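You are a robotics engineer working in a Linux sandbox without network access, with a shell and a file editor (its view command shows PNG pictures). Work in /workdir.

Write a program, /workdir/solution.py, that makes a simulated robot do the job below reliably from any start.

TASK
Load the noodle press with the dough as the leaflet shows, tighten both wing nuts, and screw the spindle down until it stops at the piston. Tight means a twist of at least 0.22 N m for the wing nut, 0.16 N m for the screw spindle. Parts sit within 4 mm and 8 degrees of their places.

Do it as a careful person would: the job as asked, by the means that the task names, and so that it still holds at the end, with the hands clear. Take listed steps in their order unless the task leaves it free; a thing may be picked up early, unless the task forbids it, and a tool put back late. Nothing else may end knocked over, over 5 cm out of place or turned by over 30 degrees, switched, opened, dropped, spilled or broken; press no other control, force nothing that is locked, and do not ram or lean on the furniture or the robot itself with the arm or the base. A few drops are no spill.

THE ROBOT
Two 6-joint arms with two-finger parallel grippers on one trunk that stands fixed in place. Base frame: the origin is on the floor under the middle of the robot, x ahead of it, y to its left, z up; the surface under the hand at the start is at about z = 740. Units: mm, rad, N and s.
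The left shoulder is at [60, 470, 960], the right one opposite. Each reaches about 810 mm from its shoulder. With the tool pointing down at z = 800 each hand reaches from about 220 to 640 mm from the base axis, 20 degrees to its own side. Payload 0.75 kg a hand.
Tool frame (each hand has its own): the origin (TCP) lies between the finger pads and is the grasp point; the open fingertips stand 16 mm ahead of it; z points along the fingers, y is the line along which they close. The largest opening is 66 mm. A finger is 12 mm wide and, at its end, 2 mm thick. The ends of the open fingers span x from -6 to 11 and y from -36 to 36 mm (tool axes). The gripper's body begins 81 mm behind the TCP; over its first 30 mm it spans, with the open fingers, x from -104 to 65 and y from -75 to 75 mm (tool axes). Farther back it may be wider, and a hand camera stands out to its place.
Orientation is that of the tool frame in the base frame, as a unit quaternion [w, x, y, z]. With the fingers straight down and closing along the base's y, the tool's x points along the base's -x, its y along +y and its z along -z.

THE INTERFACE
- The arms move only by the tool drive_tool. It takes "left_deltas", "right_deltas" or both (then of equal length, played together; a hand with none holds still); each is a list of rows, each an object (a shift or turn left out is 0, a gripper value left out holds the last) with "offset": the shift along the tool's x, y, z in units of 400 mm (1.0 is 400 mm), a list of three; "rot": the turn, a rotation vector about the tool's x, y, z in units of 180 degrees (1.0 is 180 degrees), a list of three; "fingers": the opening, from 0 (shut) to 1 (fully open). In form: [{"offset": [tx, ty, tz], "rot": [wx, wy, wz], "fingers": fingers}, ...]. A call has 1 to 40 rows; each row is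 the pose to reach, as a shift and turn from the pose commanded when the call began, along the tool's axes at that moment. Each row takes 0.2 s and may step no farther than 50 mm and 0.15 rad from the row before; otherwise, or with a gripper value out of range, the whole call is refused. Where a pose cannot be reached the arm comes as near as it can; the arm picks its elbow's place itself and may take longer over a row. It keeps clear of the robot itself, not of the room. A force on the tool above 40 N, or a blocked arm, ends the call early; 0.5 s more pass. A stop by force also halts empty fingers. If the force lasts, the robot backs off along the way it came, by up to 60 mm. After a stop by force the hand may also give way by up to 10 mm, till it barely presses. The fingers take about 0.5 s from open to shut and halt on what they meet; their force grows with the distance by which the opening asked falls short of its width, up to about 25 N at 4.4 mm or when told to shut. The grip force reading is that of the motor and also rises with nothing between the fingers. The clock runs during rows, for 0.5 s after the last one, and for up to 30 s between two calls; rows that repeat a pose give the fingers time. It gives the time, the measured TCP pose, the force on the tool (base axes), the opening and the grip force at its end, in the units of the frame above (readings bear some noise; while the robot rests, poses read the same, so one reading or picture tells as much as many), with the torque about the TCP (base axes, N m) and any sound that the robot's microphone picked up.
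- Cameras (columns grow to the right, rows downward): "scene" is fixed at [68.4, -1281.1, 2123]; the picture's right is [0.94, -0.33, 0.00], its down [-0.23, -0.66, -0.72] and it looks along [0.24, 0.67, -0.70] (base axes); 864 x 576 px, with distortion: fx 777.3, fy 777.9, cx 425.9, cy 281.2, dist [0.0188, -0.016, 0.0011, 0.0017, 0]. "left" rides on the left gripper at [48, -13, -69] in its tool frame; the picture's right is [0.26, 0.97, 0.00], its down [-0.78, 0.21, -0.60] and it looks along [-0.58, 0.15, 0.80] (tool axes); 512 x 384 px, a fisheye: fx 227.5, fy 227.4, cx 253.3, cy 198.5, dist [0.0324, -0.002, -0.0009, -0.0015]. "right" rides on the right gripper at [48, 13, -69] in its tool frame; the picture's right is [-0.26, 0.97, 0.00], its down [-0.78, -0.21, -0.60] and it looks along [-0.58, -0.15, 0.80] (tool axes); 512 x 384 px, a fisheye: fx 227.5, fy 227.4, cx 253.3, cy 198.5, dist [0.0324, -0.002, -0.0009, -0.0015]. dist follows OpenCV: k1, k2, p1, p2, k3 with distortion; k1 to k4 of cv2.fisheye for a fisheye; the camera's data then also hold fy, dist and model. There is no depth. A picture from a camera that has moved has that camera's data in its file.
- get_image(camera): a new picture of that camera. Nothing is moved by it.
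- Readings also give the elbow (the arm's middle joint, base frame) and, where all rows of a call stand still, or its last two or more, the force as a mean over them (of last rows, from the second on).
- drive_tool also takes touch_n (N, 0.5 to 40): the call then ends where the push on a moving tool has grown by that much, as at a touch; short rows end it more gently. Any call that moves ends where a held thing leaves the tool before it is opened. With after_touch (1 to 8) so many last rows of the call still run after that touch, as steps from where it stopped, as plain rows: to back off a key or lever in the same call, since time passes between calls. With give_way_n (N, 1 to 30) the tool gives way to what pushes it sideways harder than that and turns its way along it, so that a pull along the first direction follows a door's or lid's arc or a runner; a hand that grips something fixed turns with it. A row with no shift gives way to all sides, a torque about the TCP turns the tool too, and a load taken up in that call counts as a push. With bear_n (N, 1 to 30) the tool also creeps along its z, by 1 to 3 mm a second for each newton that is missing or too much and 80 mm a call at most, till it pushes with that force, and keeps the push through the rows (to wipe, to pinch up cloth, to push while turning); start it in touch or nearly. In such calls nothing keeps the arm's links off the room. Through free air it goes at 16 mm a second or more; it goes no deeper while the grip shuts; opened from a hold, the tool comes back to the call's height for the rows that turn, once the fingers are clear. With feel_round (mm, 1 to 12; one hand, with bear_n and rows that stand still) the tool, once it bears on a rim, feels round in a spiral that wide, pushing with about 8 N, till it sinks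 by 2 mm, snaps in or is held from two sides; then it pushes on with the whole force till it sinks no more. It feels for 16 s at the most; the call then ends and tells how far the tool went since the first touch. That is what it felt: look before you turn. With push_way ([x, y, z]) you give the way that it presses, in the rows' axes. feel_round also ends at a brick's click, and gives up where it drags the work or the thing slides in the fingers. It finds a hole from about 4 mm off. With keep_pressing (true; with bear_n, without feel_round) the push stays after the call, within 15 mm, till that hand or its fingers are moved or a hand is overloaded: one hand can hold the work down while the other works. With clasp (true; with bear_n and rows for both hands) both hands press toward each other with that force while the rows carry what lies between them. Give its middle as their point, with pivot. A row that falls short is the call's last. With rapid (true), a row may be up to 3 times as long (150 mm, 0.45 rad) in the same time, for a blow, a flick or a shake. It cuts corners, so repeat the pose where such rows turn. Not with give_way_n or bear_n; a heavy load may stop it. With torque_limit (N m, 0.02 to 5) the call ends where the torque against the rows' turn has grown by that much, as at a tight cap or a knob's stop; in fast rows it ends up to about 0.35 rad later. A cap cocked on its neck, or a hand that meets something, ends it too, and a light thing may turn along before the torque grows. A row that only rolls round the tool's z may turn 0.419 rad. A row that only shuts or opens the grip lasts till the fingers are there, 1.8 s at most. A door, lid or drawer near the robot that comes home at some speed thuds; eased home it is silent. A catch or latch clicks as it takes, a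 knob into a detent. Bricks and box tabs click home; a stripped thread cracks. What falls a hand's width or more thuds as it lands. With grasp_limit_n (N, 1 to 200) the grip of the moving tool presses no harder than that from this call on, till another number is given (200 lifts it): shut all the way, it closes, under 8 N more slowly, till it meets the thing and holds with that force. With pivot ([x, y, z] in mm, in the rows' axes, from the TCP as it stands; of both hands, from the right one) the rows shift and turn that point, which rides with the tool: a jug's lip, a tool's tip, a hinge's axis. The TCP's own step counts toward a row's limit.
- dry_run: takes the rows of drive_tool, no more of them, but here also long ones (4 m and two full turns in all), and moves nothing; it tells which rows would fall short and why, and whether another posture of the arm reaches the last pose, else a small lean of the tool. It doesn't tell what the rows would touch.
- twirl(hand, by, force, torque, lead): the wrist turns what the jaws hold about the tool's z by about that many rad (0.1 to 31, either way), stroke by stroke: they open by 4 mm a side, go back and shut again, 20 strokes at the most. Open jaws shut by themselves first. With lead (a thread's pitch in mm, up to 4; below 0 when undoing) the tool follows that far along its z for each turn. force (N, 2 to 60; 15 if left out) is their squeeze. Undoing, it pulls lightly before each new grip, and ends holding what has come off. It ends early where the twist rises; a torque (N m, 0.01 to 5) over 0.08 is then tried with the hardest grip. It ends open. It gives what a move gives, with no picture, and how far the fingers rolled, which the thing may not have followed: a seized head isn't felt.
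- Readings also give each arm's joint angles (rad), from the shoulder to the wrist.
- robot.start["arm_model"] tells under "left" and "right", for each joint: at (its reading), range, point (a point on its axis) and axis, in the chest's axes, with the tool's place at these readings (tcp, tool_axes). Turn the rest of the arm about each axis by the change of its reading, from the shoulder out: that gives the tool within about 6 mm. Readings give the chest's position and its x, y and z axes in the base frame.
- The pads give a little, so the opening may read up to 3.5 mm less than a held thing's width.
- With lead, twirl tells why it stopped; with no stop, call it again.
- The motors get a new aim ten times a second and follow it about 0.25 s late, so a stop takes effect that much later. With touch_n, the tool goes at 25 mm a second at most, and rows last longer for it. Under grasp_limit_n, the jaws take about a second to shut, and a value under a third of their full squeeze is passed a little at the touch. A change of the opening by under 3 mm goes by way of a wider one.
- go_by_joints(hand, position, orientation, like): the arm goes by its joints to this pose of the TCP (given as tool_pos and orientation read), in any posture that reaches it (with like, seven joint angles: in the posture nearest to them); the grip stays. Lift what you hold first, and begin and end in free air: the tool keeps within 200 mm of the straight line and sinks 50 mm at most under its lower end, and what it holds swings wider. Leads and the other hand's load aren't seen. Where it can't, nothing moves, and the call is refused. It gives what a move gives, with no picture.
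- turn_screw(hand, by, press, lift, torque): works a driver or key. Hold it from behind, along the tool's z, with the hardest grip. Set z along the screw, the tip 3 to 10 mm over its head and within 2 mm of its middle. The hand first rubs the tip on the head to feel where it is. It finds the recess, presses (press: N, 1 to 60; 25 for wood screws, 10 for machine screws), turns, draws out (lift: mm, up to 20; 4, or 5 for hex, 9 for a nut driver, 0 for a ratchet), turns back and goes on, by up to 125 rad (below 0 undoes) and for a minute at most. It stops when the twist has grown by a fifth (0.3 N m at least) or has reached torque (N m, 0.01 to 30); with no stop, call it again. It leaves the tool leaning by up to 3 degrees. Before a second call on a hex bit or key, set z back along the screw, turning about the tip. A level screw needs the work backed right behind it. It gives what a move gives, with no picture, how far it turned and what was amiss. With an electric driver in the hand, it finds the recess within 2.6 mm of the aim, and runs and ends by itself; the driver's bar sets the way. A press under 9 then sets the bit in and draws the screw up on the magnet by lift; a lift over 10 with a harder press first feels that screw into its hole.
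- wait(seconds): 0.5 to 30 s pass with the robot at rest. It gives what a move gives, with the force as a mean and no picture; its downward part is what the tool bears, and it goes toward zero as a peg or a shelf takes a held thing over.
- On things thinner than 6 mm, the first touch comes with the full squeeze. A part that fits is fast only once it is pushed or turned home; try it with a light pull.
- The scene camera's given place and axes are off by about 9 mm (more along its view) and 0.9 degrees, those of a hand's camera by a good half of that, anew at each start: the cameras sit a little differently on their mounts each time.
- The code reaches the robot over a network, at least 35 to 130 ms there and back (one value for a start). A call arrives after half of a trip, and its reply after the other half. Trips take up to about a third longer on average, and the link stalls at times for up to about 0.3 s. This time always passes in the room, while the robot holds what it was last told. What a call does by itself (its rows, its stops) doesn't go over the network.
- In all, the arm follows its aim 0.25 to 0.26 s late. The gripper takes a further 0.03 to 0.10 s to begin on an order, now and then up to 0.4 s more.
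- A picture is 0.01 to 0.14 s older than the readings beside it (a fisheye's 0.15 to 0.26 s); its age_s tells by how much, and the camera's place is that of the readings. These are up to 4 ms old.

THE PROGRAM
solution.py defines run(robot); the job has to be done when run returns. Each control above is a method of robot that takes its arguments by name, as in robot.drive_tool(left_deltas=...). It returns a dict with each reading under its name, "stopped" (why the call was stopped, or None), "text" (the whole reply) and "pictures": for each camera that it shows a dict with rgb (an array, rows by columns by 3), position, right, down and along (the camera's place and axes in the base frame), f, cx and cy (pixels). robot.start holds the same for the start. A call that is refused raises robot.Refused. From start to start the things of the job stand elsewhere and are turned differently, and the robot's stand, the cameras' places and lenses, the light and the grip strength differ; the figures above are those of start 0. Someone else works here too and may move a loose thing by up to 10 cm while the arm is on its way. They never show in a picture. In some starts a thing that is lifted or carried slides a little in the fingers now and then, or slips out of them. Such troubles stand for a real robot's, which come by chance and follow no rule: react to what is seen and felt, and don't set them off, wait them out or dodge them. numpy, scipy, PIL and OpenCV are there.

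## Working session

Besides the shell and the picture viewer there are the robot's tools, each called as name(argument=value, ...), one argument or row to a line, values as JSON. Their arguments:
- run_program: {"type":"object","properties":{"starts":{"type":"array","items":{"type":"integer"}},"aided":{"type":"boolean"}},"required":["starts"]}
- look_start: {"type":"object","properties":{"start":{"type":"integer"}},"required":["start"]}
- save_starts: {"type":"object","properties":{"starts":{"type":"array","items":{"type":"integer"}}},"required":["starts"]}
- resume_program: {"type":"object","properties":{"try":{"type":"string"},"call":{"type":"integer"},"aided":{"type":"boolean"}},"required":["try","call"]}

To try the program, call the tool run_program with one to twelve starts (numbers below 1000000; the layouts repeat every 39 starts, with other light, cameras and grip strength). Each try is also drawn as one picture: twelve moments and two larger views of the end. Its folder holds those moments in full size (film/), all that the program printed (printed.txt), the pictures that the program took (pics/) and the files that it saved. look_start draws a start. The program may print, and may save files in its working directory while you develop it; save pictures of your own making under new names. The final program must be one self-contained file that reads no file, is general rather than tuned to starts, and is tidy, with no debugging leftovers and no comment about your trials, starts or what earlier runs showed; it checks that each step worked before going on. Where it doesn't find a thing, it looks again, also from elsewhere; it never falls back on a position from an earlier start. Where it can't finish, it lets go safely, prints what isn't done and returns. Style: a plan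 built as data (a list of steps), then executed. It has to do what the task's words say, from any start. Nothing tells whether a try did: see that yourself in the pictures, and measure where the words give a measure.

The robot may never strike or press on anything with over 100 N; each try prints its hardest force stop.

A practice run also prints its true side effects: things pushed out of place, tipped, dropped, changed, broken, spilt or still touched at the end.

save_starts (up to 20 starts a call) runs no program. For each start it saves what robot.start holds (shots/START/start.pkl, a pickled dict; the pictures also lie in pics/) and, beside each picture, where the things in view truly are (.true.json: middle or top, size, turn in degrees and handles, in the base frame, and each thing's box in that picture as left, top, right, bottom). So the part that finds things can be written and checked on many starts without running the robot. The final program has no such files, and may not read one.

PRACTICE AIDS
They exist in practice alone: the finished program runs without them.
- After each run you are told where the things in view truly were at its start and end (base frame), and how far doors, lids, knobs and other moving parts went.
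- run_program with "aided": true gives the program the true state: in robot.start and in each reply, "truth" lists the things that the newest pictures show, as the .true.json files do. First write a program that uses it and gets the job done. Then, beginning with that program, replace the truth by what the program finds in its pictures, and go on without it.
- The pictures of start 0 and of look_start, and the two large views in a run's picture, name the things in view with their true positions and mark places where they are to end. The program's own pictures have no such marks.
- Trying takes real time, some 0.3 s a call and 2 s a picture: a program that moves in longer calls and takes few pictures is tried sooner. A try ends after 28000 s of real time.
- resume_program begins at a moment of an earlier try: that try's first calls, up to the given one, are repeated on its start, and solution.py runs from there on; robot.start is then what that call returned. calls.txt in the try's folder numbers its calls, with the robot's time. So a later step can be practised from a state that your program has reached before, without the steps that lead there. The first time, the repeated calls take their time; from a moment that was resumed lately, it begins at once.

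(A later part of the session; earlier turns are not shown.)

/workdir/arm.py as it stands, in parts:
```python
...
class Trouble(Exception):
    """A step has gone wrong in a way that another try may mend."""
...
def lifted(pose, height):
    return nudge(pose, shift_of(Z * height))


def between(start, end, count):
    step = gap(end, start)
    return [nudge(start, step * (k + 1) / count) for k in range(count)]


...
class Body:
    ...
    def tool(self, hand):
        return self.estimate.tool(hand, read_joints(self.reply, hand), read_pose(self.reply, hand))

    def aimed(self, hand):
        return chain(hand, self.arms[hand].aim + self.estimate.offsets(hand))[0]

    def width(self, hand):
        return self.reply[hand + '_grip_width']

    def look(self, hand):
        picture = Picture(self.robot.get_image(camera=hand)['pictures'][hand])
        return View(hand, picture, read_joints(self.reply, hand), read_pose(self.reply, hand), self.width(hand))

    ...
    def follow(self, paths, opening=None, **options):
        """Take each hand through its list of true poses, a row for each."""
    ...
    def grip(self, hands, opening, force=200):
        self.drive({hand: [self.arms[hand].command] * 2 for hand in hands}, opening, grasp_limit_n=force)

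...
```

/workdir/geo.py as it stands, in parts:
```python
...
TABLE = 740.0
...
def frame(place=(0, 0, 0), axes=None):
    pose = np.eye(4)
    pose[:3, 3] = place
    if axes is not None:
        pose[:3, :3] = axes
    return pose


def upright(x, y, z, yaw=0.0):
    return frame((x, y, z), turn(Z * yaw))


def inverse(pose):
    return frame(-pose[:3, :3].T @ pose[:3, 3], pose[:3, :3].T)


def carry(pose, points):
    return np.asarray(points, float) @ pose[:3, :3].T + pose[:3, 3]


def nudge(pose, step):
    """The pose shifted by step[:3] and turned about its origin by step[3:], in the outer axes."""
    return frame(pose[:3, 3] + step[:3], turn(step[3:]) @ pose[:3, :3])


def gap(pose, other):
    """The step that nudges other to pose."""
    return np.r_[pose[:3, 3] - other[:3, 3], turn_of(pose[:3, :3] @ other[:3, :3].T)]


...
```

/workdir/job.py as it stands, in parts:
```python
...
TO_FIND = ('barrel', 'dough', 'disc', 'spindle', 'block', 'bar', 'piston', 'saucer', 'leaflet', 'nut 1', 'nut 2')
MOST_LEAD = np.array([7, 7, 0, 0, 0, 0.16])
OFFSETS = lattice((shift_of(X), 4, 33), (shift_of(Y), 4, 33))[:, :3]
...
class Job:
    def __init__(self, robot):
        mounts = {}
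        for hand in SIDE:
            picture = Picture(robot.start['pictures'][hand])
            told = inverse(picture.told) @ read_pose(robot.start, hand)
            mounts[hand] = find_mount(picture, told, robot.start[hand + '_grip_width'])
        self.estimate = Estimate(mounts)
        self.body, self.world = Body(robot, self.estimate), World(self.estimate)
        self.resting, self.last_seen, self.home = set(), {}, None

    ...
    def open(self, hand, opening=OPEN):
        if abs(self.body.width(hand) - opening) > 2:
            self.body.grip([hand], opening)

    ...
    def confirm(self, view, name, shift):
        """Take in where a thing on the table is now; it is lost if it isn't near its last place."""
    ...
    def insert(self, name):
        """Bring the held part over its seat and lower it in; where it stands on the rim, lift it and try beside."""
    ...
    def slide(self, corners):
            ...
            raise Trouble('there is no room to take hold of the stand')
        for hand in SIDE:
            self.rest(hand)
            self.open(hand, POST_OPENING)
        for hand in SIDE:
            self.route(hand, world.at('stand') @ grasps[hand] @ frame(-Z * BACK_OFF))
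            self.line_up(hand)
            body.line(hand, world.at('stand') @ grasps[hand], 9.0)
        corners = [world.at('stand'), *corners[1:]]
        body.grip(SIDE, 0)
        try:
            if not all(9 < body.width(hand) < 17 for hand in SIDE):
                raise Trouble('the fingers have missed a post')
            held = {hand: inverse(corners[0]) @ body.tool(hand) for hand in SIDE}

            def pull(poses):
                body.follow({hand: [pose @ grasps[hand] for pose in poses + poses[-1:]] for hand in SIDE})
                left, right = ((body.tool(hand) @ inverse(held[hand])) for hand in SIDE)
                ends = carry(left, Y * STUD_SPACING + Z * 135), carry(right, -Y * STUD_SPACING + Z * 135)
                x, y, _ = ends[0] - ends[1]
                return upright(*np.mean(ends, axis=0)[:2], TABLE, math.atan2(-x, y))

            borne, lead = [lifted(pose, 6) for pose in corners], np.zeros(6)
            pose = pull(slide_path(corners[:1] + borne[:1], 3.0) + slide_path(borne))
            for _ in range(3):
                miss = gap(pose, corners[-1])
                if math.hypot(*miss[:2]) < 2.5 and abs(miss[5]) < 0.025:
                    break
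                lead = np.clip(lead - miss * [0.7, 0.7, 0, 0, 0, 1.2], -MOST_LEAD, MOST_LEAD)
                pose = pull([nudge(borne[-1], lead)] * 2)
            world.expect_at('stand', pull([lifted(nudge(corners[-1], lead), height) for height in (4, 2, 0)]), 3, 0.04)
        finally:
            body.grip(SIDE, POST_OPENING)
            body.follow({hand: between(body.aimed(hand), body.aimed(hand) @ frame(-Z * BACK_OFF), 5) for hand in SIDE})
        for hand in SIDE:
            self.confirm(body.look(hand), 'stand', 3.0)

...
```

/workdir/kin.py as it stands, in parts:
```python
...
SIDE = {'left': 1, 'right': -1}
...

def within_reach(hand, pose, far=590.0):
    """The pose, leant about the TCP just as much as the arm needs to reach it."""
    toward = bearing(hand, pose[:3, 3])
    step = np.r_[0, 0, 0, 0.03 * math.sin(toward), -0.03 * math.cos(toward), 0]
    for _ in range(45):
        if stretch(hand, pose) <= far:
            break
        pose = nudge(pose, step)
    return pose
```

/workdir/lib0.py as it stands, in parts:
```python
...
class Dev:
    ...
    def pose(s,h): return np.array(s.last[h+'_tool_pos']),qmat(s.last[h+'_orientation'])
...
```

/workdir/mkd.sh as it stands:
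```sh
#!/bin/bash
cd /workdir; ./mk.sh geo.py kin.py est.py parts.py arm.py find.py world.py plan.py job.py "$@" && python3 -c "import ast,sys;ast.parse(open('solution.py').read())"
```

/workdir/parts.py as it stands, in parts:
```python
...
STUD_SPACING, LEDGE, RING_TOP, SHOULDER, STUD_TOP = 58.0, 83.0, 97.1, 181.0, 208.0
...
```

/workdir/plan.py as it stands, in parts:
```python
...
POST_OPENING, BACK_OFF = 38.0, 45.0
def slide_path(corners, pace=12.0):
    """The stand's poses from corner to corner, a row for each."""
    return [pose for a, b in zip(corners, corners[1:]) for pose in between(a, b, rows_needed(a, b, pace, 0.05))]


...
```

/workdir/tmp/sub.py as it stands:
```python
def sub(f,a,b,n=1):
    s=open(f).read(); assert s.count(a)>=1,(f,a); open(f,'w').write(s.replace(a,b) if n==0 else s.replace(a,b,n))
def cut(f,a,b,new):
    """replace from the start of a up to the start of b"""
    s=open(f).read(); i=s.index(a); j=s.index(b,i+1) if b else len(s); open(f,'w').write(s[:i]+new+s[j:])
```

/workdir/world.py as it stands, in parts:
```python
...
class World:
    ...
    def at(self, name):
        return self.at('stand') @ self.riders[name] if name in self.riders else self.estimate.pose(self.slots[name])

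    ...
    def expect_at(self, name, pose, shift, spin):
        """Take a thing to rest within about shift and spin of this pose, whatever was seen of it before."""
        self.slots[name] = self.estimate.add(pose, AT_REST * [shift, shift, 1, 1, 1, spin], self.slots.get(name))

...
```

```bash
cd /workdir && ls runs/032_start0 runs/032_start0/film | head -50; ls runs/*.png runs/032* | head; cat runs/032_start0/printed.txt | tail -12; ls start0 start0/pics
```

```text
runs/032_start0:
calls.txt
ck0.pkl
ck1.pkl
ck2.pkl
ck3.pkl
ck4.pkl
ck5.pkl
ck6.pkl
ck7.pkl
ck8.pkl
ck9.pkl
film
film.png
log.pkl
pics
printed.txt
solution.py
trace.txt

runs/032_start0/film:
00_0s.png
01_23s.png
02_76s.png
03_115s.png
04_147s.png
05_192s.png
06_228s.png
07_290s.png
08_367s.png
09_455s.png
10_566s.png
11_673s.png
runs/032_start0:
calls.txt
ck0.pkl
ck1.pkl
ck2.pkl
ck3.pkl
ck4.pkl
ck5.pkl
ck6.pkl
ck7.pkl
  #119 trouble: the press is not yet within reach
  #273 trouble: the nut 2 is not where it was
  #349 trouble: the nut 2 does not go in
  #353 trouble: the nut 2 is not to be made out in the fingers
  #356 trouble: the nut 2 is not to be made out in the fingers
FAILED set the second wing nut on its stud the nut 2 is not to be made out in the fingers
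  #361 trouble: the nut 2 is not to be made out in the fingers
  #364 trouble: the nut 2 is not to be made out in the fingers
0@0 1@29 2@46 3@65 4@82 5@101 6@134 7@154 8@171 9@254 end@371 t673 cpu44 pics89
start0:
pics

start0/pics:
000_left.json
000_left.png
000_right.json
000_right.png
000_scene.json
000_scene.pngls: cannot access 'runs/*.png': No such file or directory
```

View /workdir/runs/032_start0/film.png

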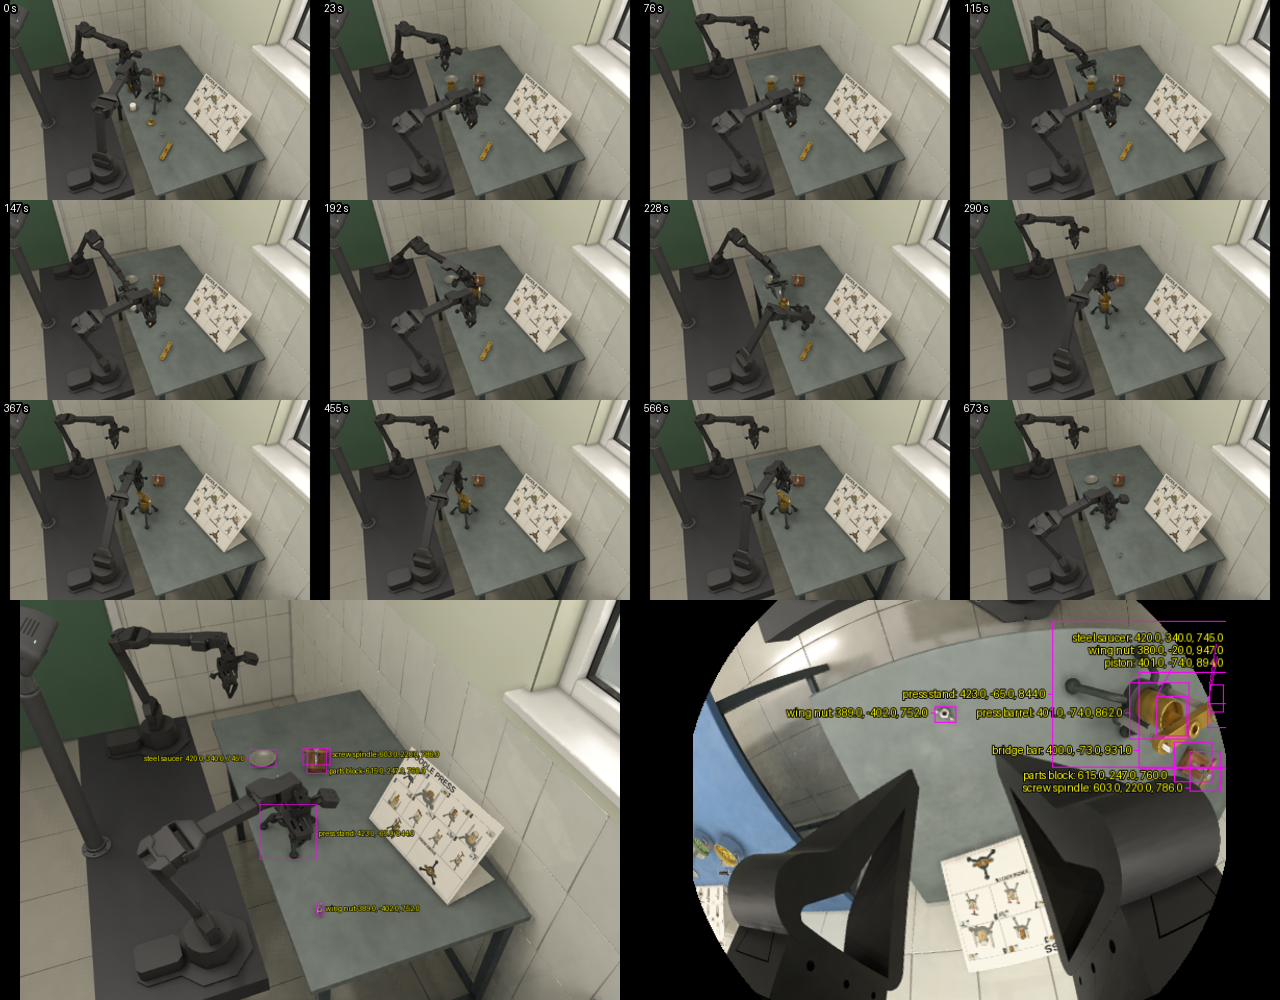

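View /workdir/start0/pics/000_scene.png

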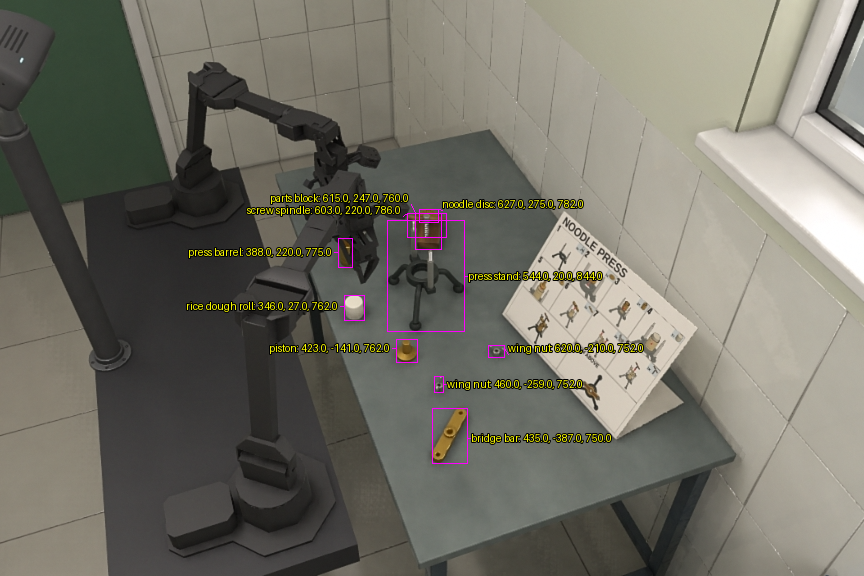

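```bash
cd /workdir && cat > tmp/e.py <<'E'
import sys; sys.path.insert(0,'tmp')
from sub import *
s=open('job.py').read()
a=s.index("        corners = [world.at('stand'), *corners[1:]]\n"); b=s.index("        for hand in SIDE:\n            self.confirm(body.look(hand), 'stand', 3.0)")
new='''        corners = [world.at('stand'), *corners[1:]]
        body.grip(SIDE, 0)
        posts = {hand: carry(inverse(body.tool(hand)) @ corners[0], (0, side * STUD_SPACING, 135)) for hand, side in SIDE.items()}

        def felt():
            left, right = (carry(body.tool(hand), posts[hand]) for hand in SIDE)
            return upright(*(left + right)[:2] / 2, TABLE, math.atan2(right[0] - left[0], left[1] - right[1]))

        def pull(poses):
            body.follow({hand: [pose @ grasps[hand] for pose in poses + poses[-1:]] for hand in SIDE})

        try:
            if not all(9 < body.width(hand) < 17 for hand in SIDE):
                raise Trouble('the fingers have missed a post')
            borne, lead = [lifted(pose, 6) for pose in corners], np.zeros(6)
            pull(slide_path(corners[:1] + borne[:1], 3.0) + slide_path(borne))
            for _ in range(4):
                miss = gap(felt(), corners[-1])
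                if (math.hypot(*miss[:2]) < 2.5 and abs(miss[5]) < 0.035) or max(map(body.force, SIDE)) > 19:
                    break
                lead = np.clip(lead - np.clip(0.8 * miss, -MOST_LEAD / 2, MOST_LEAD / 2), -MOST_LEAD, MOST_LEAD)
                pull([nudge(borne[-1], lead)] * 2)
            pull([lifted(nudge(corners[-1], lead * height / 6), height) for height in (4, 2, 0)])
        finally:
            world.expect_at('stand', felt(), 3, 0.04)
            body.grip(SIDE, POST_OPENING)
            body.follow({hand: between(body.aimed(hand), body.aimed(hand) @ frame(-Z * BACK_OFF), 5) for hand in SIDE})
'''
s=s[:a]+new+s[b:]
s=s.replace("MOST_LEAD = np.array([7, 7, 0, 0, 0, 0.16])","MOST_LEAD = np.array([8, 8, 0, 0, 0, 0.14])")
s=s.replace('''        for _ in range(3):
            home, things = self.estimate.pose(self.home), world.things()
            miss = gap(things['stand'], home)
            if math.hypot(*miss[:2]) < 3 and abs(miss[5]) < 0.05:
                return
''','''        for slack in (4, 6, 15):
            home, things = self.estimate.pose(self.home), world.things()
            miss = gap(things['stand'], home)
            if math.hypot(*miss[:2]) < slack and abs(miss[5]) < slack / 60:
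                return
''')
open('job.py','w').write(s)
sub('arm.py','''    def look(self, hand):''','''    def force(self, hand):
        return np.linalg.norm(self.reply[hand + '_force'])

    def look(self, hand):''')
s=open('kin.py').read(); s=s[:s.index('\n\ndef within_reach')]; open('kin.py','w').write(s)
E
python3 tmp/e.py && ./mkd.sh debug.py && echo '{"last":14}' > cfg.json; nproc; free -g | head -2; df -h /workdir | tail -1; du -sh runs
```

```text
2
               total        used        free      shared  buff/cache   available
Mem:               3           0           3           0           0           3
/dev/vda        252G  2.7G   79G   4% /
910M	runs
```

run_program(
  starts=[42,51,52,65,68,48,64,66],
  aided=true,
)

```text
start 42: the program ran to its end; ended at 1038 s after 511 calls; force stops 0; side effects: none; picture: runs/034_start42/film.png
truly, at the start (base frame, mm): noodle disc middle [539.0, 385.0, 782.0], turned 100.0 degrees; press barrel middle [467.0, 226.0, 775.0], turned 136.0 degrees; rice dough roll middle [570.0, 233.0, 762.0], turned -19.0 degrees; piston middle [350.0, -127.0, 762.0], turned -49.0 degrees; bridge bar middle [424.0, -136.0, 750.0], turned -98.0 degrees; wing nut middle [336.0, -247.0, 752.0], turned -180.0 degrees; wing nut middle [399.0, -320.0, 752.0], turned -151.0 degrees; screw spindle middle [549.0, 326.0, 786.0], turned 10.0 degrees; press stand middle [544.0, 70.0, 844.0], turned -90.0 degrees; steel saucer middle [420.0, 390.0, 745.0], turned 90.0 degrees; parts block middle [544.0, 355.0, 760.0], turned -80.0 degrees
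truly, at the end (base frame, mm): press barrel middle [519.0, 71.0, 862.0], turned 127.0 degrees; piston middle [519.0, 71.0, 894.0], turned -13.0 degrees; bridge bar middle [520.0, 69.0, 931.0], turned 91.0 degrees; wing nut middle [519.0, 128.0, 947.0], turned 48.0 degrees; wing nut middle [521.0, 12.0, 947.0], turned -138.0 degrees; screw spindle middle [520.0, 69.0, 963.0], turned -58.0 degrees; steel saucer middle [420.0, 390.0, 745.0], turned 90.0 degrees; parts block middle [544.0, 355.0, 760.0], turned -80.0 degrees; press stand middle [544.0, 70.0, 844.0], turned -89.0 degrees
0@0 1@29 2@47 3@66 4@83 5@102 6@135 7@154 8@176 9@256 10@275 11@363 12@383 13@475 14@509 end@511 t1038 cpu70 pics102

start 51: the program ran to its end; ended at 965 s after 506 calls; force stops 0; side effects: none; picture: runs/034_start51/film.png
truly, at the start (base frame, mm): noodle disc middle [578.0, 323.0, 782.0], turned 53.0 degrees; press barrel middle [412.0, 279.0, 775.0], turned -74.0 degrees; rice dough roll middle [363.0, 129.0, 762.0], turned -165.0 degrees; piston middle [351.0, 7.0, 762.0], turned -110.0 degrees; bridge bar middle [621.0, -165.0, 750.0], turned 112.0 degrees; wing nut middle [509.0, -169.0, 752.0], turned -65.0 degrees; wing nut middle [359.0, -224.0, 752.0], turned -166.0 degrees; screw spindle middle [542.0, 275.0, 786.0], turned -37.0 degrees; press stand middle [544.0, 70.0, 844.0], turned -90.0 degrees; steel saucer middle [420.0, 390.0, 745.0], turned 90.0 degrees; parts block middle [560.0, 299.0, 760.0], turned -127.0 degrees
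truly, at the end (base frame, mm): press barrel middle [515.0, 69.0, 862.0], turned -97.0 degrees; piston middle [515.0, 68.0, 894.0], turned -133.0 degrees; bridge bar middle [514.0, 68.0, 931.0], turned 92.0 degrees; wing nut middle [517.0, 10.0, 947.0], turned -139.0 degrees; wing nut middle [513.0, 126.0, 947.0], turned -168.0 degrees; screw spindle middle [514.0, 68.0, 963.0], turned -78.0 degrees; steel saucer middle [420.0, 390.0, 745.0], turned 90.0 degrees; parts block middle [558.0, 299.0, 760.0], turned -128.0 degrees; press stand middle [540.0, 69.0, 844.0], turned -88.0 degrees
0@0 1@29 2@49 3@68 4@88 5@107 6@139 7@158 8@179 9@258 10@280 11@374 12@393 13@487 14@504 end@506 t965 cpu69 pics100

start 52: the program ran to its end; ended at 970 s after 506 calls; force stops 0; side effects: none; picture: runs/034_start52/film.png
truly, at the start (base frame, mm): noodle disc middle [630.0, 325.0, 782.0], turned 61.0 degrees; press barrel middle [344.0, 69.0, 775.0], turned -165.0 degrees; rice dough roll middle [404.0, 258.0, 762.0], turned -145.0 degrees; piston middle [392.0, -40.0, 762.0], turned 145.0 degrees; bridge bar middle [539.0, -227.0, 750.0], turned -43.0 degrees; wing nut middle [405.0, -138.0, 752.0], turned -121.0 degrees; wing nut middle [323.0, -237.0, 752.0], turned -159.0 degrees; screw spindle middle [601.0, 273.0, 786.0], turned -29.0 degrees; press stand middle [544.0, 70.0, 844.0], turned -90.0 degrees; steel saucer middle [420.0, 390.0, 745.0], turned 90.0 degrees; parts block middle [616.0, 299.0, 760.0], turned -119.0 degrees
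truly, at the end (base frame, mm): press barrel middle [520.0, 69.0, 862.0], turned -170.0 degrees; piston middle [519.0, 68.0, 894.0], turned -179.0 degrees; bridge bar middle [519.0, 69.0, 931.0], turned -89.0 degrees; wing nut middle [520.0, 11.0, 947.0], turned 41.0 degrees; wing nut middle [518.0, 127.0, 947.0], turned 74.0 degrees; screw spindle middle [519.0, 69.0, 963.0], turned -63.0 degrees; steel saucer middle [420.0, 390.0, 745.0], turned 90.0 degrees; parts block middle [615.0, 299.0, 760.0], turned -119.0 degrees; press stand middle [544.0, 69.0, 844.0], turned -89.0 degrees
0@0 1@29 2@49 3@68 4@88 5@107 6@139 7@158 8@179 9@258 10@277 11@369 12@392 13@486 14@504 end@506 t970 cpu65 pics99

start 65: the program ran to its end; ended at 1088 s after 567 calls; force stops 0; side effects: none; picture: runs/034_start65/film.png
truly, at the start (base frame, mm): noodle disc middle [526.0, 434.0, 782.0], turned 68.0 degrees; press barrel middle [338.0, 124.0, 775.0], turned -49.0 degrees; rice dough roll middle [651.0, 265.0, 762.0], turned 178.0 degrees; piston middle [287.0, -162.0, 762.0], turned -142.0 degrees; bridge bar middle [567.0, -193.0, 750.0], turned 99.0 degrees; wing nut middle [461.0, -72.0, 752.0], turned 71.0 degrees; wing nut middle [500.0, -311.0, 752.0], turned -108.0 degrees; screw spindle middle [504.0, 378.0, 786.0], turned -22.0 degrees; press stand middle [494.0, 120.0, 844.0], turned -90.0 degrees; parts block middle [515.0, 406.0, 760.0], turned -112.0 degrees; steel saucer middle [370.0, 440.0, 745.0], turned 90.0 degrees
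truly, at the end (base frame, mm): press barrel middle [471.0, 121.0, 862.0], turned -42.0 degrees; piston middle [470.0, 121.0, 894.0], turned -41.0 degrees; bridge bar middle [470.0, 121.0, 931.0], turned 89.0 degrees; wing nut middle [471.0, 62.0, 947.0], turned 39.0 degrees; wing nut middle [470.0, 178.0, 947.0], turned -171.0 degrees; screw spindle middle [470.0, 121.0, 963.0], turned 130.0 degrees; steel saucer middle [370.0, 440.0, 745.0], turned 90.0 degrees; parts block middle [514.0, 406.0, 760.0], turned -113.0 degrees; press stand middle [495.0, 121.0, 844.0], turned -90.0 degrees
  #75 trouble: stopped in row 2 (left hand): the held thing left the tool; the commanded pose is now the measured one
  #239 trouble: the fingers have missed the nut 1
  #353 trouble: the fingers have missed the nut 2
0@0 1@29 2@47 3@65 4@101 5@127 6@171 7@197 8@227 9@326 10@345 11@434 12@454 13@546 14@565 end@567 t1088 cpu68 pics107

start 68: the program ran to its end; ended at 861 s after 458 calls; force stops 0; side effects: none; picture: runs/034_start68/film.png
truly, at the start (base frame, mm): noodle disc middle [605.0, 294.0, 782.0], turned 75.0 degrees; press barrel middle [362.0, 58.0, 775.0], turned -92.0 degrees; rice dough roll middle [450.0, 17.0, 762.0], turned 35.0 degrees; piston middle [497.0, -212.0, 762.0], turned -148.0 degrees; bridge bar middle [657.0, -239.0, 750.0], turned -90.0 degrees; wing nut middle [527.0, -137.0, 752.0], turned -24.0 degrees; wing nut middle [478.0, -347.0, 752.0], turned -65.0 degrees; screw spindle middle [589.0, 236.0, 786.0], turned -15.0 degrees; press stand middle [594.0, 20.0, 844.0], turned -90.0 degrees; steel saucer middle [470.0, 340.0, 745.0], turned 90.0 degrees; parts block middle [597.0, 265.0, 760.0], turned -105.0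 degrees
truly, at the end (base frame, mm): press barrel middle [428.0, -140.0, 862.0], turned 42.0 degrees; piston middle [428.0, -141.0, 894.0], turned -68.0 degrees; bridge bar middle [429.0, -139.0, 931.0], turned -91.0 degrees; wing nut middle [427.0, -198.0, 947.0], turned -142.0 degrees; wing nut middle [429.0, -82.0, 947.0], turned -114.0 degrees; screw spindle middle [429.0, -139.0, 974.0], turned -61.0 degrees; press stand middle [452.0, -140.0, 844.0], turned -91.0 degrees
  #280 trouble: the fingers have missed the nut 2
  #388 trouble: the spindle is not to be made out in the fingers
  #411 trouble: the fingers have missed the spindle
  #423 trouble: the fingers have missed the spindle
  #435 trouble: the fingers have missed the spindle
  #447 trouble: the fingers have missed the spindle
FAILED screw the spindle down to the piston the fingers have missed the spindle
0@0 1@29 2@49 3@68 4@85 5@104 6@136 7@158 8@175 9@252 10@271 11@376 12@398 end@458 t861 cpu60 pics95

start 48: the program ran to its end; ended at 957 s after 498 calls; force stops 0; side effects: none; picture: runs/034_start48/film.png
truly, at the start (base frame, mm): noodle disc middle [621.0, 295.0, 782.0], turned 73.0 degrees; press barrel middle [676.0, 128.0, 775.0], turned 99.0 degrees; rice dough roll middle [300.0, 405.0, 762.0], turned -106.0 degrees; piston middle [335.0, -66.0, 762.0], turned 175.0 degrees; bridge bar middle [350.0, -358.0, 750.0], turned -18.0 degrees; wing nut middle [416.0, -193.0, 752.0], turned -3.0 degrees; wing nut middle [520.0, -266.0, 752.0], turned 129.0 degrees; screw spindle middle [603.0, 238.0, 786.0], turned -17.0 degrees; press stand middle [494.0, 20.0, 844.0], turned -90.0 degrees; steel saucer middle [370.0, 340.0, 745.0], turned 90.0 degrees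; parts block middle [612.0, 266.0, 760.0], turned -107.0 degrees; leaflet middle [660.0, -308.0, 873.0], turned -91.0 degrees
truly, at the end (base frame, mm): press barrel middle [468.0, 18.0, 862.0], turned 117.0 degrees; piston middle [468.0, 19.0, 894.0], turned -156.0 degrees; bridge bar middle [468.0, 20.0, 931.0], turned 93.0 degrees; wing nut middle [466.0, 77.0, 947.0], turned -165.0 degrees; wing nut middle [471.0, -39.0, 947.0], turned -141.0 degrees; screw spindle middle [468.0, 20.0, 963.0], turned -84.0 degrees; steel saucer middle [370.0, 340.0, 745.0], turned 90.0 degrees; leaflet middle [660.0, -308.0, 873.0], turned -91.0 degrees; parts block middle [611.0, 267.0, 760.0], turned -108.0 degrees
0@0 1@29 2@51 3@72 4@89 5@110 6@129 7@148 8@165 9@257 10@276 11@366 12@387 13@476 14@496 end@498 t957 cpu59 pics95

start 64: the program ran to its end; ended at 983 s after 532 calls; force stops 0; side effects: none; picture: runs/034_start64/film.png
truly, at the start (base frame, mm): noodle disc middle [543.0, 225.0, 782.0], turned 86.0 degrees; press barrel middle [691.0, 114.0, 775.0], turned -109.0 degrees; rice dough roll middle [654.0, 334.0, 762.0], turned 71.0 degrees; piston middle [482.0, -188.0, 762.0], turned 0.0 degrees; bridge bar middle [566.0, -222.0, 750.0], turned 94.0 degrees; wing nut middle [445.0, -290.0, 752.0], turned 38.0 degrees; wing nut middle [333.0, -355.0, 752.0], turned -95.0 degrees; screw spindle middle [539.0, 165.0, 786.0], turned -4.0 degrees; press stand middle [544.0, -30.0, 844.0], turned -90.0 degrees
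truly, at the end (base frame, mm): press barrel middle [522.0, -36.0, 862.0], turned -106.0 degrees; piston middle [521.0, -35.0, 894.0], turned 42.0 degrees; bridge bar middle [520.0, -36.0, 931.0], turned 93.0 degrees; wing nut middle [523.0, -93.0, 947.0], turned 44.0 degrees; wing nut middle [518.0, 23.0, 947.0], turned -76.0 degrees; screw spindle middle [520.0, -36.0, 963.0], turned -82.0 degrees; steel saucer middle [420.0, 290.0, 745.0], turned 90.0 degrees; parts block middle [541.0, 195.0, 760.0], turned -94.0 degrees
  #393 trouble: the stand is not where it was
0@0 1@29 2@49 3@67 4@84 5@106 6@126 7@145 8@194 9@271 10@290 11@379 12@416 13@509 14@530 end@532 t983 cpu69 pics102

start 66: the program ran to its end; ended at 334 s after 192 calls; force stops 0; side effects: none; picture: runs/034_start66/film.png
truly, at the start (base frame, mm): noodle disc middle [605.0, 245.0, 782.0], turned 61.0 degrees; press barrel middle [426.0, 99.0, 775.0], turned -38.0 degrees; rice dough roll middle [381.0, -83.0, 762.0], turned -74.0 degrees; piston middle [386.0, -173.0, 762.0], turned 121.0 degrees; bridge bar middle [552.0, -508.0, 750.0], turned 152.0 degrees; wing nut middle [372.0, -293.0, 752.0], turned 33.0 degrees; wing nut middle [452.0, -322.0, 752.0], turned 42.0 degrees; screw spindle middle [575.0, 193.0, 786.0], turned -29.0 degrees; press stand middle [544.0, -80.0, 844.0], turned -90.0 degrees; steel saucer middle [420.0, 240.0, 745.0], turned 90.0 degrees; parts block middle [590.0, 219.0, 760.0], turned -119.0 degrees
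truly, at the end (base frame, mm): noodle disc middle [516.0, -76.0, 833.0], turned 79.0 degrees; press barrel middle [426.0, 99.0, 775.0], turned -38.0 degrees; rice dough roll middle [381.0, -83.0, 762.0], turned -74.0 degrees; piston middle [386.0, -173.0, 762.0], turned 121.0 degrees; bridge bar middle [552.0, -508.0, 750.0], turned 152.0 degrees; wing nut middle [372.0, -293.0, 752.0], turned 33.0 degrees; wing nut middle [452.0, -322.0, 752.0], turned 42.0 degrees; screw spindle middle [575.0, 193.0, 786.0], turned -29.0 degrees; steel saucer middle [420.0, 240.0, 745.0], turned 90.0 degrees; parts block middle [590.0, 219.0, 760.0], turned -119.0 degrees; press stand middle [544.0, -80.0, 844.0], turned -90.0 degrees
  #56 trouble: the disc is not where it was
  #95 trouble: the disc is not to be seen
  #127 trouble: the disc is not to be seen
  #159 trouble: the disc is not to be seen
FAILED lay the disc in the ring the disc is not to be seen
0@0 1@29 end@192 t334 cpu38 pics72
```

```bash
cd /workdir; sed -n '/STEP 1 /,/RECOVER/p' runs/034_start66/trace.txt | cut -c1-200; echo; sed -n '/STEP 11 /,$p' runs/034_start68/trace.txt | cut -c1-220 | head -48
```

```text
#29 t46 STEP 1 lay the disc in the ring
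#29 t46  plan disc left merit -0.5 lean 63 side 0 yaw -10
#32 t80   sight disc p13 0.82 [604.9 251.1] -90.0 d [-0.6  1.7] TRUE [605.0, 245.0] z40.0 yaw61.0 tilt0
#33 t83   alight hop30 [ 0.7  0.   0.9 -0.1  0.  -0.1] F [-7.8, 0.4, 2.5]
#34 t83   sight disc p14 0.70 [603.5 250.7] -90.0 d [-1.4 -0.5] TRUE [605.0, 245.0] z40.0 yaw61.0 tilt0
#35 t85   alight hop10 [ 1.   0.9  0.5 -0.2 -0.   0.1] F [-8.2, 1.4, 2.3]
#36 t86   grip [(51.4, 29.1)] F [[-6.4, 0.6, 2.8]]
#38 t88   held disc p15 0.65 0.6 0.74 MOVED d [-2.4  2.1  3.2 -0.1 -0.2  0.2]  tilt 0.5 TRUE [602.0, 246.0] z75.0 yaw60.0 tilt0
#40 t94   held disc p16 0.77 0.76 0.78  d [-0.1  0.2  0.1  0.  -0.1 -0. ]  tilt 0.4 TRUE [516.0, -76.0] z120.0 yaw81.0 tilt0
#40 t94   sight stand p16 0.57 [523.7 -75.6] 1.0 d [1.1 1. ] 
#41 t96   alight hop10 [ 1.3 -0.3  0.7 -0.2 -0.2  0.1] F [1.3, 0.3, 1.1]
#42 t96   held disc p17 0.75 0.77 0.77  d [-0.1  0.2 -0.   0.  -0.1 -0.1]  tilt 0.3 TRUE [517.0, -75.0] z110.0 yaw82.0 tilt0
#42 t96   sight stand p17 0.54 [524.  -75.5] 0.9 d [0.3 0.1] 
#43 t98   alight hop10 [-0.7  0.2 -0.   0.2  0.2 -0. ] F [-3.1, 3.6, 2.3]
#46 t101   sight stand p18 0.60 [524.1 -75.4] 1.1 d [0.1 0.1] 
#46 t101   rider disc p18 0.33 0.33 0.54 MOVED d [-3.6  2.6  9.9  3.1 16.8 -0. ] [-3.6  2.6 92.9] tilt 17.1 TRUE [516.0, -76.0] z70.0 yaw79.0 tilt37
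#49 t108   sight stand p19 0.74 [523.7 -75.8] 0.8 d [-0.4 -0.4] 
#49 t108   rider disc p19 0.11 0.0 0.0 NONE tilt 0.1 TRUE [516.0, -76.0] z70.0 yaw79.0 tilt37
#52 t113   sight stand p20 0.76 [523.7 -76.1] 0.8 d [-0.1 -0.3] 
#52 t113   rider disc p20 0.1 0.19 0.0 NONE tilt 0.1 TRUE [516.0, -76.0] z70.0 yaw79.0 tilt37
#55 t120   sight stand p21 0.77 [523.6 -76.1] 0.7 d [-0.1  0. ] 
#55 t120   rider disc p21 0.22 0.28 0.0 NONE tilt 0.1 TRUE [516.0, -76.0] z70.0 yaw79.0 tilt37
#56 t122 RECOVER the disc is not where it was

#376 t708 STEP 11 set the spindle into the bar
#376 t708  plan spindle left merit 6.4 lean -56 side 0 yaw 130
#381 t720   sight spindle p83 0.65 [588.6 237.5] 164.5 d [-1.7  0.4] TRUE [589.0, 236.0] z0.0 yaw-15.0 tilt0
#382 t724   alight hop30 [-0.1 -0.4 -1.4 -0.2  0.   0.1] F [-4.3, 2.9, 3.0]
#383 t724   sight spindle p84 0.62 [588.6 237.4] 164.6 d [-0.  -0.1] TRUE [589.0, 236.0] z0.0 yaw-15.0 tilt0
#384 t725   grip [(17.8, 32.7)] F [[-5.2, 2.4, 2.7]]
#386 t727   held spindle p85 0.66 0.7 0.71  d [-0.1  0.4 -0.2 -0.   0.   0.3]  tilt 0.7 TRUE [588.0, 235.0] z34.0 yaw-16.0 tilt1
#388 t731   held spindle p86 0.16 0.2 0.16 NONE tilt 0.1 TRUE [428.0, -137.0] z222.0 yaw-42.0 tilt1
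#388 t731 RECOVER the spindle is not to be made out in the fingers
#390 t733   held spindle p87 0.18 0.2 0.56 MOVED d [-3.4  1.5 -1.1  6.1 -1.7 -4.9]  tilt 2.0 TRUE [428.0, -137.0] z222.0 yaw-42.0 tilt1
#390 t733   sight stand p87 0.76 [ 428.7 -138.2] -0.8 d [0.1 0.1] 
#391 t736   alight hop10 [ 0.3  0.1  0.4 -0.1  0.1  0.8] F [2.1, -3.5, 0.6]
#392 t736   held spindle p88 0.59 0.58 0.59  d [ 0.5  0.2 -0.4  0.4 -0.1 -0.3]  tilt 0.3 TRUE [431.0, -138.0] z209.0 yaw-49.0 tilt2
#392 t736   sight stand p88 0.82 [ 427.9 -137.8] -1.1 d [-0.8  0.4] 
#393 t739   alight hop15 [-0.1 -0.9 -2.1 -0.3  0.   1.4] F [0.5, -1.8, 2.2]
#394 t739   held spindle p89 0.66 0.65 0.64  d [ 0.1  0.4 -0.4  0.9 -0.1 -0.8]  tilt 0.7 TRUE [429.0, -138.0] z191.0 yaw-49.0 tilt1
#395 t740 TEXT left hand out of reach, approached as far as the arm can: row 1 (row 1: joint 6 at its end (1 is at the shoulder); short by 4.0 mm and 0.035 rad)
#398 t743   sight stand p90 0.77 [ 428.2 -138.6] -0.8 d [ 0.3 -0.8] 
#398 t743   rider spindle p90 0.71 0.73 0.74  d [-0.1 -0.2 -0.   0.7 -0.4 -0. ] [  0.8  -0.5 188. ] tilt 0.7 TRUE [429.0, -139.0] z188.0 yaw-49.0 tilt0
#398 t743 STEP 12 screw the spindle down to the piston
#399 t745 TEXT left hand out of reach, approached as far as the arm can: row 2 (row 2: joint 6 at its end (1 is at the shoulder); short by 10.0 mm and 0.052 rad)
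#400 t750 TEXT right hand out of reach, approached as far as the arm can: row 21 (row 21: the arm would meet the other arm; short by 7.0 mm and 0.07 rad)
#402 t751   sight stand p91 0.79 [ 428.8 -139. ] -0.6 d [ 0.6 -0.4] 
#402 t751   rider spindle p91 0.62 0.62 0.62  d [ 0.2  0.8  0.9 -0.9  0.2 -0.2] [  0.9   0.3 188.9] tilt 0.6 TRUE [429.0, -139.0] z188.0 yaw-49.0 tilt0
#403 t753 TEXT right hand out of reach, approached as far as the arm can: row 4 (row 4: the arm would meet the other arm; short by 4.0 mm and 0.017 rad)
#403 t753   alight hop36 [  2.8 -13.7  39.6   0.1  -0.2  -5.7] F [-4.1, -3.9, -1.7]
#404 t754 TEXT right hand out of reach, approached as far as the arm can: row 1 (row 1: the arm would meet the other arm; short by 6.0 mm and 0.017 rad)
#404 t754   alight hop10 [  3.  -13.3  39.5   0.1  -0.2  -5.7] F [-3.0, -4.5, 0.0]
#405 t755 TEXT right hand out of reach, approached as far as the arm can: row 1 (row 1: the arm would meet the other arm; short by 5.0 mm and 0.017 rad)
#405 t755   alight hop10 [  3.  -13.3  39.5   0.1  -0.2  -5.7] F [-2.8, -3.9, -0.3]
#406 t756 TEXT right hand out of reach, approached as far as the arm can: row 1 (row 1: the arm would meet the other arm; short by 5.0 mm and 0.017 rad)
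#406 t756   alight hop10 [  3.  -13.2  39.6   0.1  -0.2  -5.7] F [-2.3, -3.7, -1.0]
#407 t756 TEXT right hand out of reach, approached as far as the arm can: row 1 (row 1: the arm would meet the other arm; short by 6.0 mm and 0.017 rad)
#407 t756   alight hop10 [  3.  -13.1  39.6   0.1  -0.2  -5.7] F [-2.4, -2.0, -1.2]
#408 t757 TEXT right hand out of reach, approached as far as the arm can: row 1 (row 1: the arm would meet the other arm; short by 5.0 mm and 0.017 rad)
#408 t757   alight hop10 [  3.  -13.1  39.6   0.1  -0.2  -5.7] F [-3.1, -2.9, -0.2]
#409 t760   grip [(0.2, 25.9)] F [[1.3, 0.7, 3.3]]
#411 t762 TEXT right hand out of reach, approached as far as the arm can: row 1 (row 1: the arm would meet the other arm; short by 6.0 mm and 0.017 rad)
#411 t762 RECOVER the fingers have missed the spindle
#414 t765   sight stand p92 0.79 [ 428.5 -139.1] -0.6 d [-0.4 -0.1] 
#414 t765   rider spindle p92 0.61 0.63 0.63  d [ 0.1  0.2 -0.2 -0.3  0.2 -0.3] [  1.    0.5 188.7] tilt 0.8 TRUE [429.0, -139.0] z188.0 yaw-49.0 tilt0
#415 t771   alight hop68 [  9.7 -32.6  49.6   1.2  -2.1 -11.1] F [7.3, 7.1, 3.1]
#416 t773   alight hop10 [  7.8 -30.   47.1   1.4  -1.7 -10.6] F [5.1, 4.3, 3.5]
#417 t775   alight hop10 [  5.6 -26.2  44.6   1.4  -1.7  -9.5] F [3.2, 1.8, 2.1]
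#418 t777   alight hop10 [  4.5 -21.1  35.1   1.2  -1.2  -8.7] F [5.3, 3.8, 2.4]
#419 t779   alight hop10 [  2.6 -19.   30.4   0.7  -0.9  -7.9] F [6.2, 4.0, 5.1]
#420 t781   alight hop10 [  1.6 -16.2  24.8   0.7  -0.5  -7.1] F [5.1, 2.4, 5.2]
#421 t784   grip [(0.0, 26.3)] F [[4.1, 4.0, 3.3]]
```

```bash
cd /workdir && grep -B9 -A8 "RECOVER the fingers have missed the nut" runs/034_start65/trace.txt runs/034_start68/trace.txt -h | cut -c1-200; grep -B8 -A12 "RECOVER the stand" runs/034_start64/trace.txt | cut -c1-200
```

```text
#230 t419   sight stand p70 0.75 [371.5 -82.3] 1.2 d [1.4 0.4] 
#230 t419   rider nut 1 p70 0.59 0.63 0.49  d [ 1.   0.4  1.1 -0.1  0.3  0.1] [  0.5  57.6 204.3] tilt 0.1 TRUE [367.0, -26.0] z202.0 yaw-88.0 tilt0
#231 t422   alight hop31 [-1.2  1.   2.1  0.1 -0.3  0.5] F [7.0, 10.2, 1.6]
#232 t424   alight hop10 [-2.4  0.2 -0.1 -0.1 -0.1  0.6] F [5.3, 7.0, -0.5]
#233 t426   alight hop10 [-1.4  1.4  5.8  0.5 -0.4  0.4] F [4.4, 6.7, 2.1]
#234 t428   alight hop10 [-1.3  1.7  8.2  0.6 -0.4  0.3] F [2.9, 4.5, 1.8]
#235 t430   alight hop10 [-1.5  1.   4.8  0.3 -0.1  0.3] F [3.1, 3.0, 2.2]
#236 t432   alight hop10 [-0.6  1.1  0.7  0.1  0.   0.2] F [3.8, 4.9, 2.4]
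#237 t435   grip [(24.8, 12.5)] F [[-0.9, -1.8, -0.1]]
#239 t437 RECOVER the fingers have missed the nut 1
#242 t440   sight stand p71 0.78 [371.7 -81.7] 1.3 d [0.2 0.6] 
#242 t440   rider nut 1 p71 0.58 0.63 0.62  d [-0.2 -0.1 -0.4 -0.1  0.   0.2] [  0.2  57.5 203.9] tilt 0.1 TRUE [367.0, -26.0] z202.0 yaw-88.0 tilt0
#243 t443   alight hop30 [-0.7  0.6  1.3  0.1 -0.3  0.4] F [7.7, 10.1, 0.9]
#244 t446   grip [(17.7, 12.9)] F [[-1.0, -1.2, 0.7]]
#245 t447   roll 1.76 stop False T [-0.09, -0.02, 0.07] F [7.3, 8.5, 0.4] miss [ 0.5 -1.3  1.6] w 17.7
#248 t451   sight stand p72 0.69 [372.2 -82.4] 3.9 d [ 0.5 -0.7] 
#248 t451   rider nut 1 p72 0.72 0.7 0.67  d [-0.2  0.5  0.6 -0.2 -0.1  1.3] [ -0.2  58.5 203.7] tilt 0.4 TRUE [367.0, -26.0] z202.0 yaw173.0 tilt0
#249 t454   grip [(17.6, 13.0)] F [[4.2, 7.0, 0.4]]
--
#341 t632   held nut 2 p82 0.62 0.64 0.64  d [ 0.   0.2 -0.1 -0.   0.3 -0.2]  tilt 0.4 TRUE [370.0, -139.0] z202.0 yaw61.0 tilt0
#345 t636   sight stand p83 0.73 [372.5 -80.6] 0.2 d [0.1 0.1] 
#345 t636   rider nut 2 p83 0.65 0.66 0.68  d [0.3 0.1 1.2 0.1 0.2 0.7] [  0.3 -57.9 203.2] tilt 0.2 TRUE [370.0, -139.0] z202.0 yaw61.0 tilt0
#345 t636 STEP 10 tighten the second wing nut
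#348 t639   sight stand p84 0.74 [372.5 -80.8] 0.1 d [ 0.  -0.1] 
#348 t639   rider nut 2 p84 0.65 0.67 0.65  d [ 0.  -0.   0.4  0.   0.1 -0.2] [  0.3 -57.9 203.6] tilt 0.1 TRUE [370.0, -139.0] z202.0 yaw61.0 tilt0
#349 t642   alight hop31 [ 1.5 -0.5  1.1  0.1 -0.2 -0.3] F [-0.2, -0.2, 2.5]
#350 t644   alight hop10 [ 1.1 -0.1 -0.1  0.3 -0.2 -0.3] F [0.8, 0.0, 3.0]
#351 t646   grip [(29.3, 16.1)] F [[0.2, 0.8, 6.0]]
#353 t649 RECOVER the fingers have missed the nut 2
#356 t652   sight stand p85 0.75 [372.4 -80.7] 0.1 d [-0.2  0. ] 
#356 t652   rider nut 2 p85 0.67 0.68 0.66  d [-0.1  0.1  0.3 -0.   0.1  0. ] [  0.3 -57.8 203.9] tilt 0.1 TRUE [370.0, -139.0] z202.0 yaw61.0 tilt0
#357 t655   alight hop33 [ 1.5 -0.3  1.1  0.3 -0.3 -0.3] F [0.6, 0.6, 2.0]
#358 t657   alight hop10 [ 1.  -0.3  0.6  0.1 -0.  -0.3] F [0.9, 0.8, 2.2]
#359 t660   grip [(17.6, 12.4)] F [[-1.7, -3.0, 1.2]]
#360 t662   roll 1.35 stop False T [0.12, -0.09, 0.18] F [-2.0, -2.5, 3.5] miss [-0.3 -0.8 -0.3] w 17.6
#363 t666   sight stand p86 0.73 [370.2 -79.4] 3.0 d [-2.2  1.3] 
#363 t666   rider nut 2 p86 0.75 0.76 0.77  d [-0.5 -0.1  1.3 -0.  -0.1  2.5] [ -0.5 -58.1 204.3] tilt 0.5 TRUE [370.0, -139.0] z202.0 yaw-14.0 tilt0
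--
#271 t507   sight stand p75 0.79 [ 428.7 -137.3] -0.1 d [ 0.2 -0. ] 
#271 t507   rider nut 2 p75 0.78 0.77 0.77  d [ 0.2  0.2  0.9  0.   0.1 -0.1] [  0.2 -57.8 202.9] tilt 0.2 TRUE [428.0, -197.0] z202.0 yaw-120.0 tilt0
#271 t507 STEP 10 tighten the second wing nut
#274 t510   sight stand p76 0.79 [ 428.5 -137.3] -0.2 d [-0.2 -0. ] 
#274 t510   rider nut 2 p76 0.73 0.74 0.75  d [-0.   0.   0.6 -0.1  0.1  0.3] [  0.1 -57.7 203.5] tilt 0.3 TRUE [428.0, -197.0] z202.0 yaw-120.0 tilt0
#275 t514   alight hop32 [ 1.7 -0.3  0.4  0.2 -0.1  0.1] F [0.6, 0.0, 2.8]
#276 t516   alight hop10 [ 0.7 -1.3  0.4  0.1 -0.   0.1] F [1.4, 0.8, 3.4]
#277 t518   alight hop10 [ 0.9 -1.   0.1 -0.1  0.1  0.1] F [1.1, -0.9, 2.7]
#278 t520   grip [(25.0, 13.3)] F [[0.7, 1.2, 2.6]]
#280 t522 RECOVER the fingers have missed the nut 2
#283 t525   sight stand p77 0.79 [ 428.6 -137.6] -0.1 d [ 0.1 -0.2] 
#283 t525   rider nut 2 p77 0.69 0.7 0.59  d [-0.  -0.1  0.1 -0.   0.1 -0.4] [  0.1 -57.9 203.6] tilt 0.3 TRUE [428.0, -197.0] z202.0 yaw-120.0 tilt0
#284 t529   alight hop33 [ 0.5 -0.  -0.1  0.1  0.1 -0.2] F [1.4, 1.0, 2.1]
#285 t532   grip [(17.6, 13.2)] F [[1.7, 1.4, 4.9]]
#286 t534   roll 1.40 stop False T [0.03, 0.01, 0.13] F [-1.6, -0.4, 0.7] miss [-0.1 -0.7 -2.4] w 17.6
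#290 t539   sight stand p78 0.76 [ 428.4 -137.9] 0.0 d [-0.1 -0.4] 
#290 t539   rider nut 2 p78 0.76 0.81  d [-0.1  0.   0.4 -0.2 -0.1  0.5] [ -0.1 -58.  203.6] tilt 0.5 TRUE [428.0, -197.0] z202.0 yaw160.0 tilt0
#291 t541   alight hop10 [ 0.3  0.3  1.1  0.1 -0.3 -0.2] F [0.8, 0.9, 2.5]
#385 t694   alight hop30 [ 3.3 -0.4  1.6 -0.  -0.   0.4] F [0.9, -0.2, 2.9]
#386 t696   alight hop10 [ 1.   0.2  1.1  0.2 -0.   0.1] F [-1.5, 0.0, 1.7]
#387 t696   sight spindle p83 0.56 [537.3 164.6] 176.1 d [ 0.1 -0.1] TRUE [539.0, 165.0] z0.0 yaw-4.0 tilt0
#388 t698   grip [(18.0, 22.5)] F [[-1.3, 1.9, 3.5]]
#390 t699   held spindle p84 0.69 0.71 0.72  d [-0.2  0.1 -0.   0.  -0.2  0.4]  tilt 0.9 TRUE [537.0, 164.0] z32.0 yaw-4.0 tilt0
#393 t711   held spindle p85 0.7 0.7 0.7  d [-0.1  0.3 -0.1 -0.   0.1  0.2]  tilt 0.1 TRUE [418.0, -127.0] z224.0 yaw-69.0 tilt0
#393 t711   sight stand p85 0.29 [ 412.2 -127.2] 0.7 d [0. 0.] 
#393 t711   sight stand p85 0.30 [ 412.2 -127.2] 0.7 d [0. 0.] 
#393 t711 RECOVER the stand is not where it was
#401 t730   sight stand p88 0.78 [ 412.7 -126.7] 0.4 d [ 0.7 -2.7] 
#401 t730   sight stand p88 0.71 [ 414.2 -126.4] 1.1 d [1.6 0.4] 
#401 t730   sight stand p88 0.75 [ 414.6 -126. ] 1.4 d [0.4 0.3] 
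#401 t730  find stand True
#404 t742   held spindle p89 0.66 0.69 0.67  d [-0.4  0.1 -0.   0.1  0.2  0.3]  tilt 0.1 TRUE [418.0, -127.0] z226.0 yaw-68.0 tilt0
#404 t742   sight stand p89 0.61 [ 414.2 -126.7] 1.8 d [-0.4 -0.7] 
#405 t745   alight hop10 [ 3.4 -1.4 -6.9  0.7 -0.   0. ] F [8.0, -10.1, 0.7]
#406 t745   held spindle p90 0.23 0.66 0.73 MOVED d [-3.1 -0.4  3.   4.  -0.2 -2.6]  tilt 1.1 TRUE [420.0, -127.0] z201.0 yaw-63.0 tilt0
#406 t745   sight stand p90 0.44 [ 416.5 -126.8] -0.1 d [ 2.3 -0. ] 
#407 t748   alight hop15 [ 3.3 -1.   4.8 -0.8 -0.3  0.2] F [8.2, -9.6, 3.6]
#409 t751   alight hop15 [ 4.8  0.4  5.  -0.2 -0.2  0.5] F [8.0, -12.1, 1.7]
#411 t754   alight hop15 [ 3.9  0.1  3.6 -0.3  0.   0.4] F [8.7, -11.7, 0.9]
```

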